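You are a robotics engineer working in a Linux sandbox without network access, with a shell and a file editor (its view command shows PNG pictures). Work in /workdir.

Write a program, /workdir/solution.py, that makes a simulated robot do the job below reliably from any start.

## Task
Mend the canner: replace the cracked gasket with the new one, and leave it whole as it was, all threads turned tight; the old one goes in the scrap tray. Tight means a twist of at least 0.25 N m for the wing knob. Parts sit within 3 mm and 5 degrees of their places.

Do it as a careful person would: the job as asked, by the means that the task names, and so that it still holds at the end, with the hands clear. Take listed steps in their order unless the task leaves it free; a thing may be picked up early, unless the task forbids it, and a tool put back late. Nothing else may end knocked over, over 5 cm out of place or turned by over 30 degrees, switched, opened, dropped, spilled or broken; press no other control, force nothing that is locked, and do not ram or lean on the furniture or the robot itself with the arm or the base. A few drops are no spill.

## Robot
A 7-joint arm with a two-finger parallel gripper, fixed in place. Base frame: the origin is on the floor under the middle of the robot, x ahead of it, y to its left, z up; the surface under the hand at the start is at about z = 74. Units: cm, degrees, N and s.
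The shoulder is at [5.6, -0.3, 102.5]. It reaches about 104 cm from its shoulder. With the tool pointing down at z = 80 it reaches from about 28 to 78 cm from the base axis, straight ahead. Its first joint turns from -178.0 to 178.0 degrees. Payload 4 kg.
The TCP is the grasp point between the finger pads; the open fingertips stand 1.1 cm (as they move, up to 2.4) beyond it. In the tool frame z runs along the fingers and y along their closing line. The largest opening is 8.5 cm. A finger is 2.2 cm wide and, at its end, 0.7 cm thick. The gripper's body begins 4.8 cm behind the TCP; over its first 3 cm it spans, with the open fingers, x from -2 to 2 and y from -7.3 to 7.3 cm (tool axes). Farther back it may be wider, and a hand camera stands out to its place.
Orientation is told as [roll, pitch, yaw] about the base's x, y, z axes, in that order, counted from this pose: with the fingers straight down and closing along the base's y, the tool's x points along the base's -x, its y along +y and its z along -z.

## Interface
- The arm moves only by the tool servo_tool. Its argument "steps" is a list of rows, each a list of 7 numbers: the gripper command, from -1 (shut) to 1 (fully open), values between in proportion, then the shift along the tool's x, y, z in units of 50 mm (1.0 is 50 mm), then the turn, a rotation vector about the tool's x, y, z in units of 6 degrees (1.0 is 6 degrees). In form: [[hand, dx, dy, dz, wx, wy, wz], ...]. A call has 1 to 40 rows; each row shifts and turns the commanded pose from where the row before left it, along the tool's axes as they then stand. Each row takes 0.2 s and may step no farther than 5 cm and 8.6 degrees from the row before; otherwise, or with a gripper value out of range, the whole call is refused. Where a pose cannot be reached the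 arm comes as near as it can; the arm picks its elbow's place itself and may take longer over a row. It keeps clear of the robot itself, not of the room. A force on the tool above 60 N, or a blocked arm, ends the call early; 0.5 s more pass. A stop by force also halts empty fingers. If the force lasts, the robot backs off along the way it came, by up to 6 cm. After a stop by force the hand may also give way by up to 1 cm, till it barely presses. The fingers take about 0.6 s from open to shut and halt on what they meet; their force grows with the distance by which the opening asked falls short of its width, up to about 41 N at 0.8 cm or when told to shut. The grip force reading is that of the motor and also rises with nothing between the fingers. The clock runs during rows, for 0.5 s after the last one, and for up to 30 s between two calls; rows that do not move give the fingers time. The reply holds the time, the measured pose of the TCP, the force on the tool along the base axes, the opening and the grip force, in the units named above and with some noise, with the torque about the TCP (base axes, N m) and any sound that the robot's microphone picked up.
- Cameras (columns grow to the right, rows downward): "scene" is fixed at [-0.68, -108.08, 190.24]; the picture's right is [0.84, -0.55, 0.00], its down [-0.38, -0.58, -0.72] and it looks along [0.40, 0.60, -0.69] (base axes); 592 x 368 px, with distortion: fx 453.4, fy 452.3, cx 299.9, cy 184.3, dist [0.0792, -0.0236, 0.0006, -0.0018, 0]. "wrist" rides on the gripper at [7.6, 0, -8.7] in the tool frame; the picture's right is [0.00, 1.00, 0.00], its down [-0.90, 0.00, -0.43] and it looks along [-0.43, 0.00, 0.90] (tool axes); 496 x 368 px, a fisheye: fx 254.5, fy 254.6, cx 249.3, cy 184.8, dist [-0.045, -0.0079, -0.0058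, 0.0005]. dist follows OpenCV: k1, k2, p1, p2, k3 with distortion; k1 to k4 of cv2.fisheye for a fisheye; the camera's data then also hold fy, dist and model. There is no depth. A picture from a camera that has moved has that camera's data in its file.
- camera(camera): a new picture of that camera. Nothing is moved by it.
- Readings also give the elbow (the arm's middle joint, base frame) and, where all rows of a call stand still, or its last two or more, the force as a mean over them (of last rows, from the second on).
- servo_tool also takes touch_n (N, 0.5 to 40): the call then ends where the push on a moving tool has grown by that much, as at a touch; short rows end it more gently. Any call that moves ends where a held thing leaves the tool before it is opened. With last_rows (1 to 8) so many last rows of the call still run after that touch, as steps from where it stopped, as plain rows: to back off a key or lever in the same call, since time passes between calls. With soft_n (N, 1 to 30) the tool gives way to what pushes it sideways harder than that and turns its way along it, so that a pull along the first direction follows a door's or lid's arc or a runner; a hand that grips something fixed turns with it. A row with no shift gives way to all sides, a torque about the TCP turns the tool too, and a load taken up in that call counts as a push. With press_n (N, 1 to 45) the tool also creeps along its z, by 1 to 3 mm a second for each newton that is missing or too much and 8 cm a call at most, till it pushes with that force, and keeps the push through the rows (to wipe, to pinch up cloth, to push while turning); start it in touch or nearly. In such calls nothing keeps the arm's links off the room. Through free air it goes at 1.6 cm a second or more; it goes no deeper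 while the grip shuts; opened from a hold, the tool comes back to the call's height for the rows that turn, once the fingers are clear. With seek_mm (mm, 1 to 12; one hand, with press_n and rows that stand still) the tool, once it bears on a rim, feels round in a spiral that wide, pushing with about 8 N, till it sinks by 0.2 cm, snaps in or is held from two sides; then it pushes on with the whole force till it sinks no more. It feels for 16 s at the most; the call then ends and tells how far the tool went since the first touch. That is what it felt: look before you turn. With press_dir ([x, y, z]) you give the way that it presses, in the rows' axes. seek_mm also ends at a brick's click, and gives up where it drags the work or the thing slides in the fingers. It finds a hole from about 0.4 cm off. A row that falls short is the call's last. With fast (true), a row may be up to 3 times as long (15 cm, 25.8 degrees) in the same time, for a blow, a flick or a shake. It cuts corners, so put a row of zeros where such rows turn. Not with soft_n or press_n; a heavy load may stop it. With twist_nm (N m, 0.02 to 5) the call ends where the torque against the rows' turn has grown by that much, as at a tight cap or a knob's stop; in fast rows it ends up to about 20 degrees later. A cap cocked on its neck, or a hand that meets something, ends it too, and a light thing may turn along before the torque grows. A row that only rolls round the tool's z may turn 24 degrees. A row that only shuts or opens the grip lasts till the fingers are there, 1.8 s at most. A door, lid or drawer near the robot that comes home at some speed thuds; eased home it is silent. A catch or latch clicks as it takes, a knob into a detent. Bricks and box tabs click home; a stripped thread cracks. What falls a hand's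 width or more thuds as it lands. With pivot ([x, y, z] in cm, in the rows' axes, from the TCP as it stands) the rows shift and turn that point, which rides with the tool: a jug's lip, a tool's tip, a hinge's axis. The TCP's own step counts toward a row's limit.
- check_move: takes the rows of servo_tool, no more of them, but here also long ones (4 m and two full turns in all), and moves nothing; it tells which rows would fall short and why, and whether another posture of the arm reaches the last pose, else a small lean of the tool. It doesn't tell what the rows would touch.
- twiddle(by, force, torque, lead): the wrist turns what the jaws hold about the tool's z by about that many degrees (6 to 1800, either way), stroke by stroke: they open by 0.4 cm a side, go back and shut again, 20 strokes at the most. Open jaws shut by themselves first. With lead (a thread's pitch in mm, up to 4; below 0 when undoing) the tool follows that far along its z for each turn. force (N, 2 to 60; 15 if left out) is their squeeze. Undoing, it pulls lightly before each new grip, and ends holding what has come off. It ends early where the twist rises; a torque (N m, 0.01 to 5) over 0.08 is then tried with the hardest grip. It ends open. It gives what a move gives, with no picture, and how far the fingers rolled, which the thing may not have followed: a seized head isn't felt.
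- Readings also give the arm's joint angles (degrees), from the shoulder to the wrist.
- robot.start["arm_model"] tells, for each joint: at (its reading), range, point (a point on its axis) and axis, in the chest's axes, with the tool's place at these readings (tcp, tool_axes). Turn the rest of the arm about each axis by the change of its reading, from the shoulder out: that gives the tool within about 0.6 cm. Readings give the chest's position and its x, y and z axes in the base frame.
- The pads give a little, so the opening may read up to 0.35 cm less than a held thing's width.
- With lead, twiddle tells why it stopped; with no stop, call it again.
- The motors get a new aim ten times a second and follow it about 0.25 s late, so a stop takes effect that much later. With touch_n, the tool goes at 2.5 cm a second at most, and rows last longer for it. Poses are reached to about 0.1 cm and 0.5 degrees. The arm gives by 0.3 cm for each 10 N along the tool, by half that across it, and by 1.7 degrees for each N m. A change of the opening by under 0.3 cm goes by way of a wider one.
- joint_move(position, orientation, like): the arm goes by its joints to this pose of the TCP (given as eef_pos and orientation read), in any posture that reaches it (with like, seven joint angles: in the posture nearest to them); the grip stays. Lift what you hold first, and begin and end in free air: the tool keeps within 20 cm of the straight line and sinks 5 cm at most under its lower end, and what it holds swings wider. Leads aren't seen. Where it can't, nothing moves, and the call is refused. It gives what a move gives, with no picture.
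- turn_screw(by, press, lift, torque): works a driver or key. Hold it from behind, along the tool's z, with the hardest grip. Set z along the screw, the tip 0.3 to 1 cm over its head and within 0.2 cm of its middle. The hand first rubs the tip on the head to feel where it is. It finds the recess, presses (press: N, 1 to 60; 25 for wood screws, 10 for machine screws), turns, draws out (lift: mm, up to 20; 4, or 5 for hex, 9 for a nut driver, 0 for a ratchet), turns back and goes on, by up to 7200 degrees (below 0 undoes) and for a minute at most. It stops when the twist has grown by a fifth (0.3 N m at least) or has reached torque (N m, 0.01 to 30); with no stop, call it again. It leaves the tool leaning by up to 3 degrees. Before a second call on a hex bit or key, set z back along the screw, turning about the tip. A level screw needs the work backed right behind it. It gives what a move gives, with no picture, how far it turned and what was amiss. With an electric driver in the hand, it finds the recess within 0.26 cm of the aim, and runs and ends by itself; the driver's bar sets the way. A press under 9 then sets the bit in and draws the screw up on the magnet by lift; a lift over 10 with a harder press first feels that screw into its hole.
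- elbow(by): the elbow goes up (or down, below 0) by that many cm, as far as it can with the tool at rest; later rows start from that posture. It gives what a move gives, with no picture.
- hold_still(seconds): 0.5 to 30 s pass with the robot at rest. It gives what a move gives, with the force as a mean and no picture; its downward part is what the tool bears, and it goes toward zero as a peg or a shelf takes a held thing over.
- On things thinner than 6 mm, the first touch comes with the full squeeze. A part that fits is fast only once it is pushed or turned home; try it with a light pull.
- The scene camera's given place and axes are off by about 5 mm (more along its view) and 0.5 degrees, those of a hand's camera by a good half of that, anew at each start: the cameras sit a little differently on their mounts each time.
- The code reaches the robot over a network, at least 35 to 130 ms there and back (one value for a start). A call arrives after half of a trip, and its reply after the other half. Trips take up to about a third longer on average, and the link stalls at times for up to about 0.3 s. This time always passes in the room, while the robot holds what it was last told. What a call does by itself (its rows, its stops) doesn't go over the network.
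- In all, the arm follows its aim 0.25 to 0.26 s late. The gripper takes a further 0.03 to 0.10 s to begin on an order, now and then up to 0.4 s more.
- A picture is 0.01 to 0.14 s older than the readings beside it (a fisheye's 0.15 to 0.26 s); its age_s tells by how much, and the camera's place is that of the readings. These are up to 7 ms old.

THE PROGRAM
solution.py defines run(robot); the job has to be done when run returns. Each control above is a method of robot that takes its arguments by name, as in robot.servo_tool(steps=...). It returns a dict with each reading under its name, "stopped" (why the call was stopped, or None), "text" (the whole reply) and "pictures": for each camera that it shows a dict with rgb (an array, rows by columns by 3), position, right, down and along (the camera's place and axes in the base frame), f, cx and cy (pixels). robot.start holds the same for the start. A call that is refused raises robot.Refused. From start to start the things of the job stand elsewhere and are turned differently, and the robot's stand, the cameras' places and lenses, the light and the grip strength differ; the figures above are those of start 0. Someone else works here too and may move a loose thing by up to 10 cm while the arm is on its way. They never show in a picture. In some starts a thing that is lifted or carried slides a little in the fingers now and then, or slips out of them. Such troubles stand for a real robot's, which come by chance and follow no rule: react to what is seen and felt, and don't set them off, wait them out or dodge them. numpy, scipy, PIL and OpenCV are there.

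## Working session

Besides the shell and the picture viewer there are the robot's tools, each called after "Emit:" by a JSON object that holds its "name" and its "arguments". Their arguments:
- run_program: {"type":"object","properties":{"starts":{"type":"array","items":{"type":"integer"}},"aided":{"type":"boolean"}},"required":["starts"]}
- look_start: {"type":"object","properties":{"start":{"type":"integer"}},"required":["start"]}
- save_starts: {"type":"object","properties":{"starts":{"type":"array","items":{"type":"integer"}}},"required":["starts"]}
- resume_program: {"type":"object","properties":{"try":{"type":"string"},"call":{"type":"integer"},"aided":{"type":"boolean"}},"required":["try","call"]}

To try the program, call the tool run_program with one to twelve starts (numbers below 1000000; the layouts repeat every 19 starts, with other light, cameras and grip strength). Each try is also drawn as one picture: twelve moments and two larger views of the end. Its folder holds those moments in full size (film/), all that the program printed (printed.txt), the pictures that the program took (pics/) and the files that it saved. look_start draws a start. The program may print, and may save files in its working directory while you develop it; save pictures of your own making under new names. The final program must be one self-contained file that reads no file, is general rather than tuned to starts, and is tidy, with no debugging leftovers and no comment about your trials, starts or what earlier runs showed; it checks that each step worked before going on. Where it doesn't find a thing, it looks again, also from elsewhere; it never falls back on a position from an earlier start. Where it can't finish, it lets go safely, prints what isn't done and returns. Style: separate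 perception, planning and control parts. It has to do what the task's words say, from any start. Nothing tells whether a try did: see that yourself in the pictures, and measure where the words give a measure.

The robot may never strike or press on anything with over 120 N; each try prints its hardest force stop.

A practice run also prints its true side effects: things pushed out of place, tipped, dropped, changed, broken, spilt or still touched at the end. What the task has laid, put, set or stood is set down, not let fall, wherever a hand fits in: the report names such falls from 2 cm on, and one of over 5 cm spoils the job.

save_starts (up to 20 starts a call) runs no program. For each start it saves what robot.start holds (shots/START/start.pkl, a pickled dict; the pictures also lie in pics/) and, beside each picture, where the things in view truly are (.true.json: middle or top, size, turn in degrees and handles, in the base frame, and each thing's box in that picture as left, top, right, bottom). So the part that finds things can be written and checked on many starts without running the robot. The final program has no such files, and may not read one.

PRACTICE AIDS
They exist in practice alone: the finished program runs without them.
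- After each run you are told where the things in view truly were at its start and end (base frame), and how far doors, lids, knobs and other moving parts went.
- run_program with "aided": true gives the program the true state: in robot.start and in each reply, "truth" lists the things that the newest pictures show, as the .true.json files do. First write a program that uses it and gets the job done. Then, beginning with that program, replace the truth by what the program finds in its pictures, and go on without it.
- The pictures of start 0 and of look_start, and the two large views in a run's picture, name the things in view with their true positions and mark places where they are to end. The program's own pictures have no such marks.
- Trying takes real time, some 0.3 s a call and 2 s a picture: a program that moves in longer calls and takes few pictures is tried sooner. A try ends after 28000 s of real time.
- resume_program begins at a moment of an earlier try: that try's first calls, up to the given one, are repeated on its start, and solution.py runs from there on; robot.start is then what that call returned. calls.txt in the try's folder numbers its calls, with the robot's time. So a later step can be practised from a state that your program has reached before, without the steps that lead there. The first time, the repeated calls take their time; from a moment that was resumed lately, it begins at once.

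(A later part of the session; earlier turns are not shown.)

View /workdir/tmp/rings032.png

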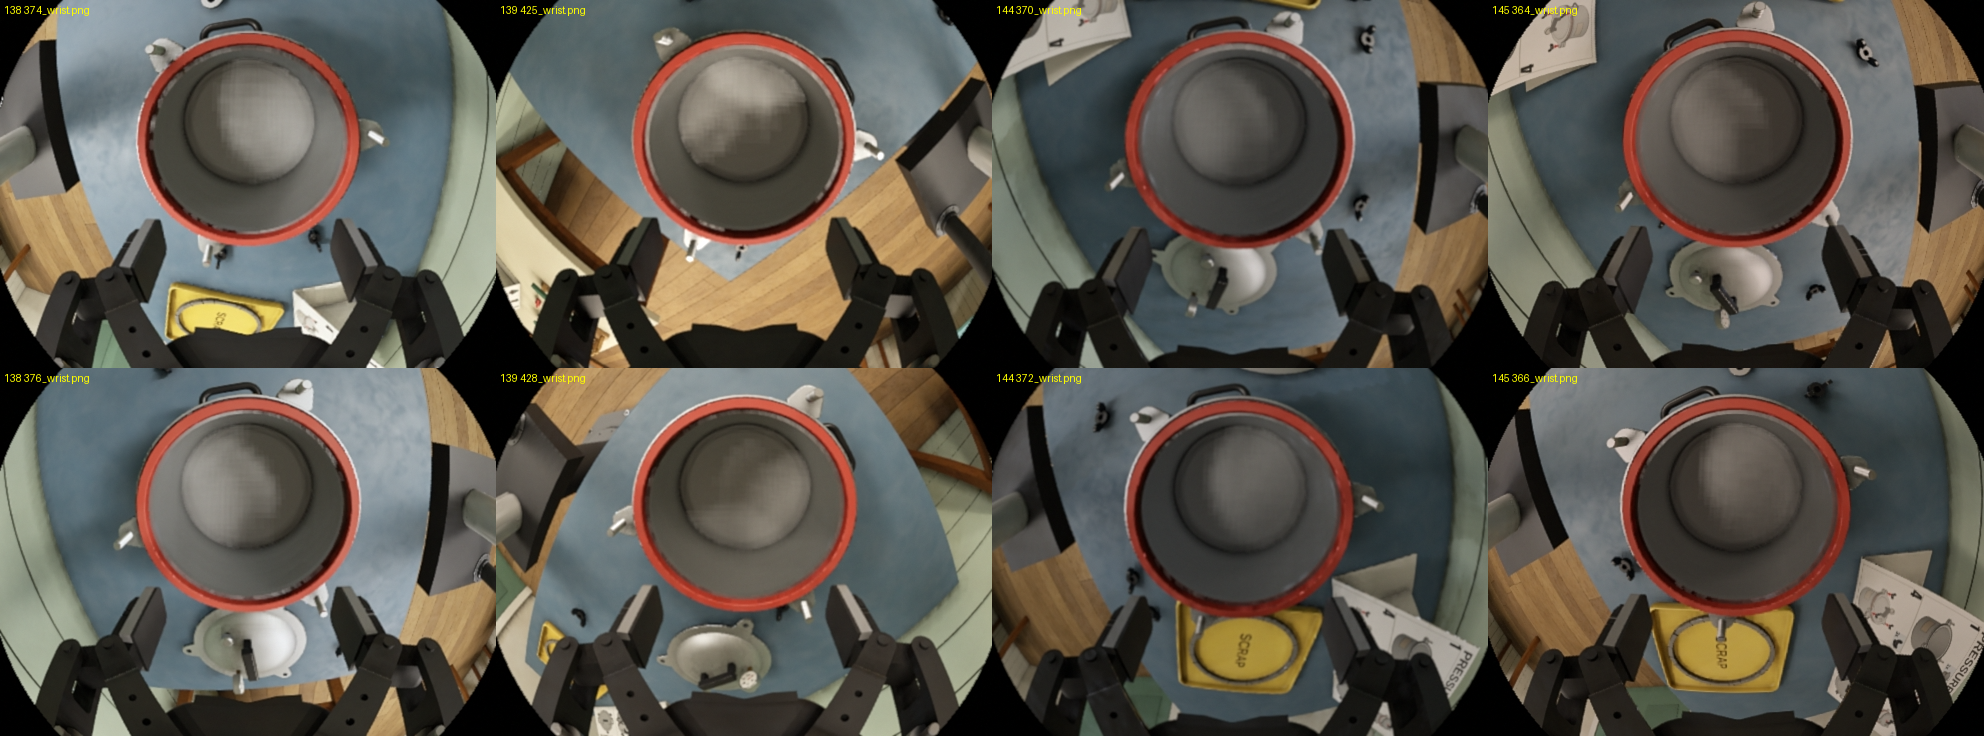

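View /workdir/tmp/sheet139.png

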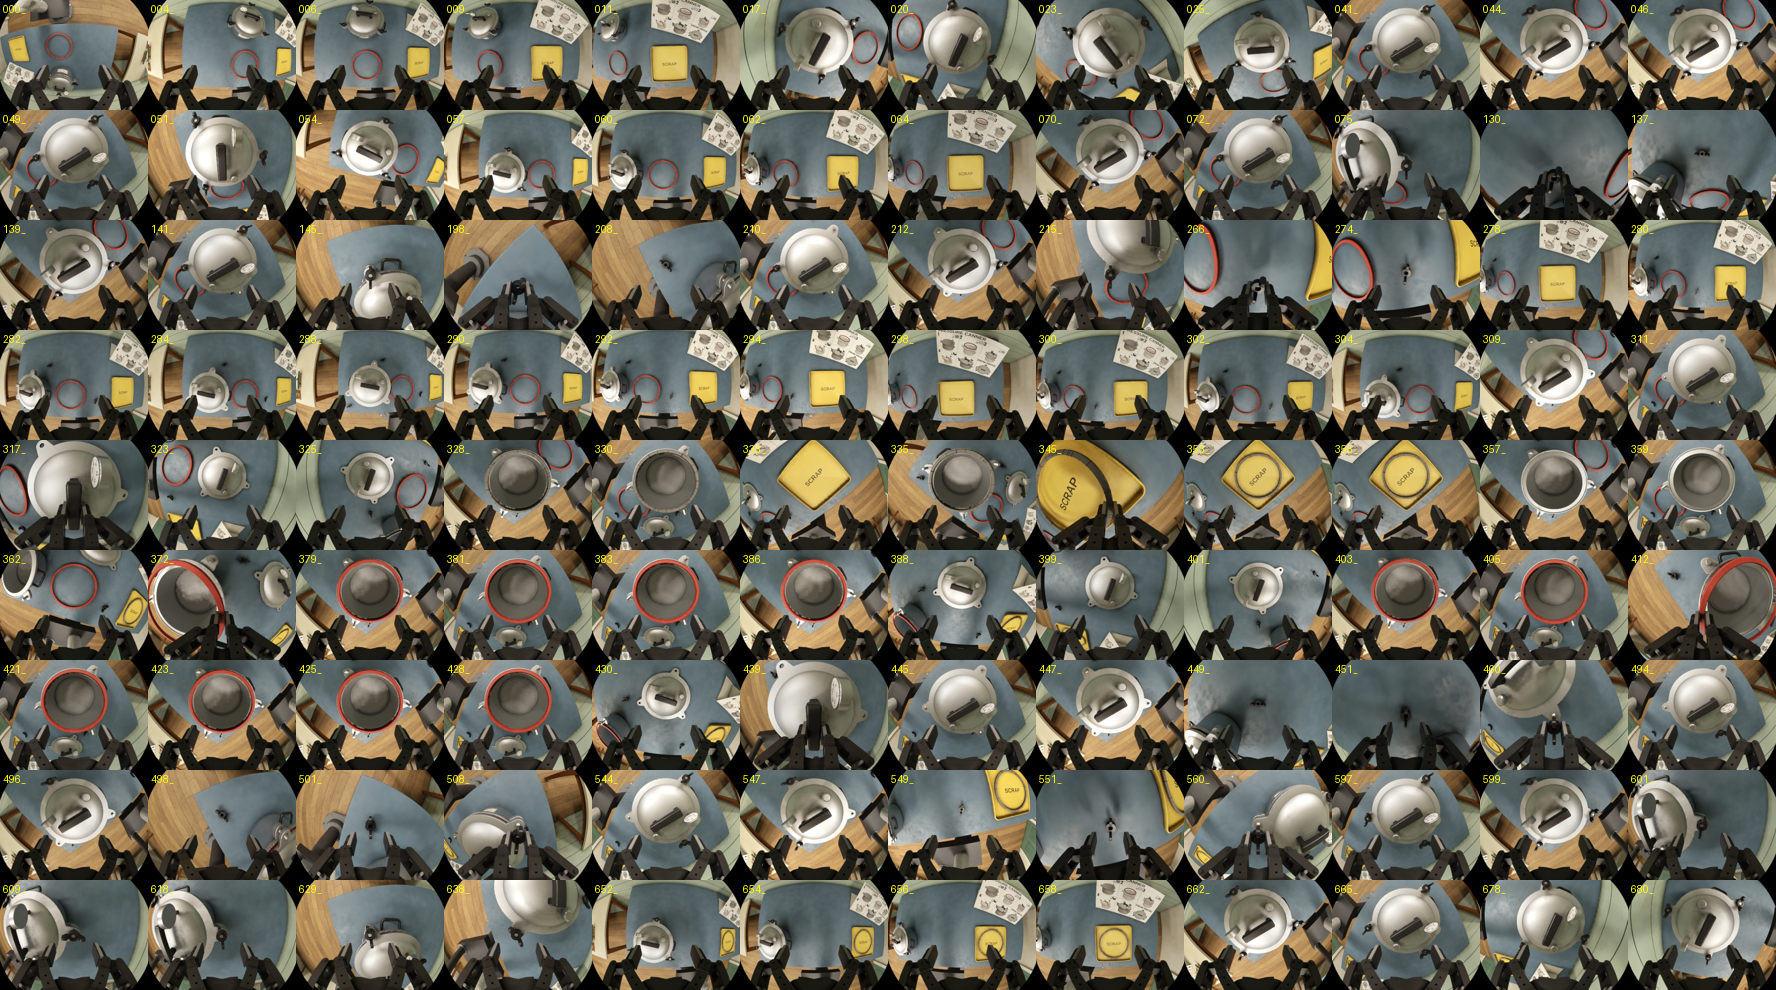

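View /workdir/tmp/sheet140.png

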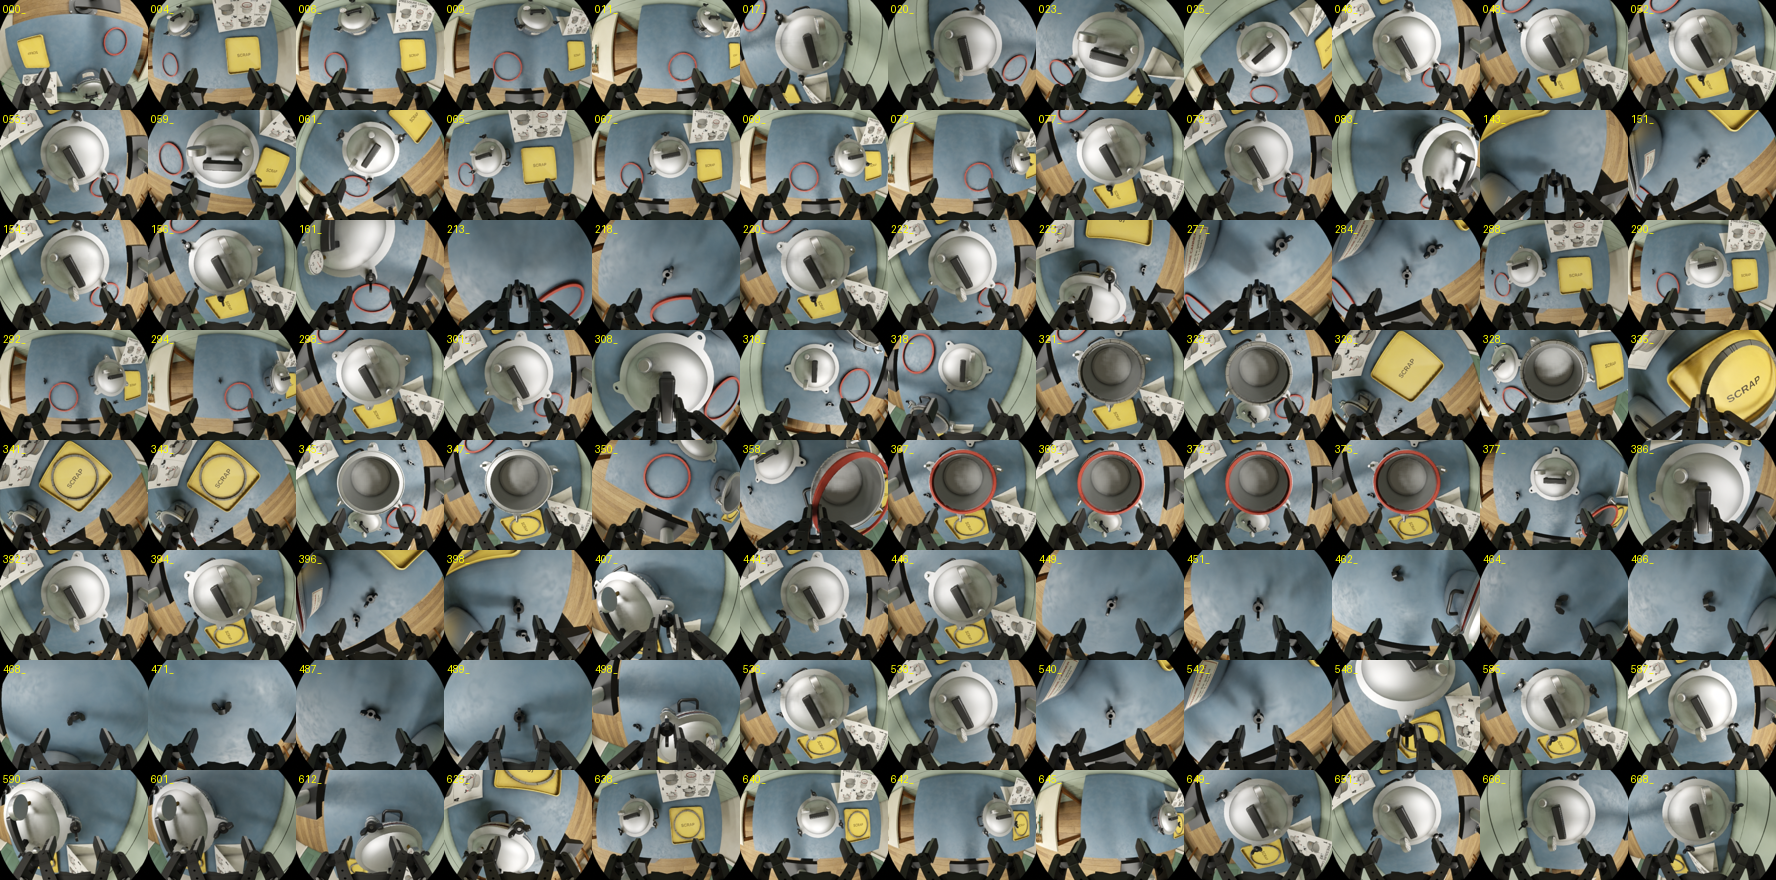

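View /workdir/tmp/sheet142.png

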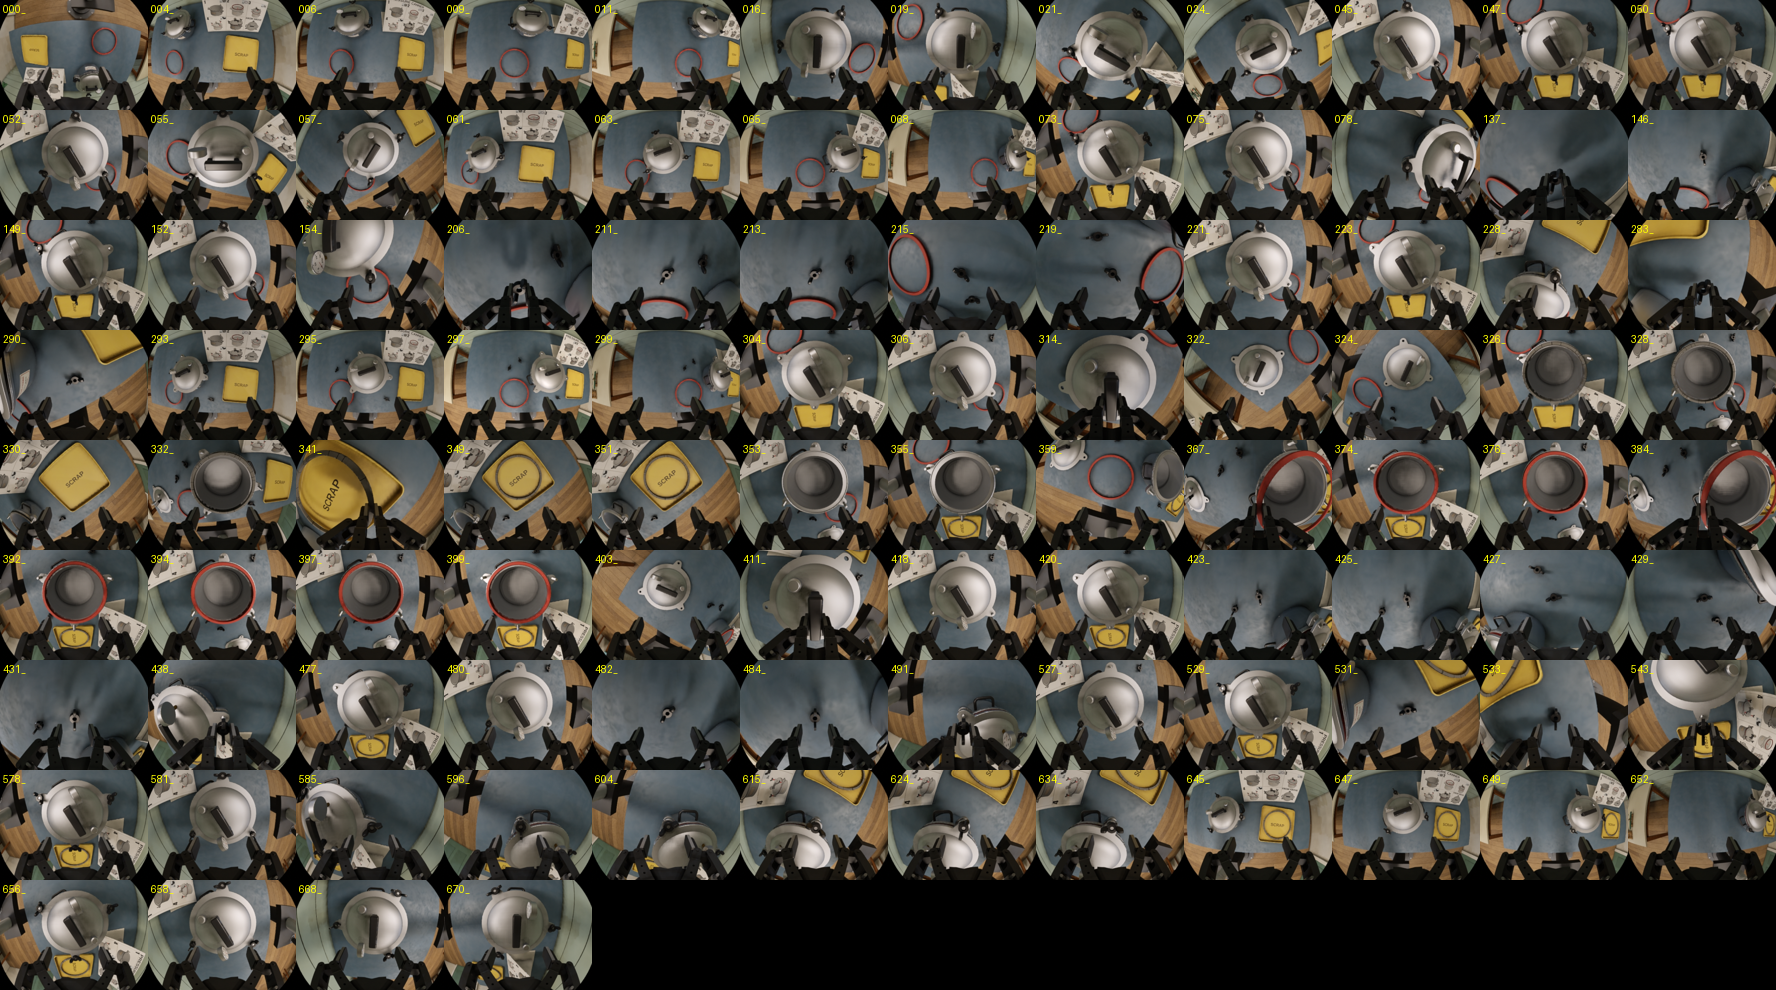

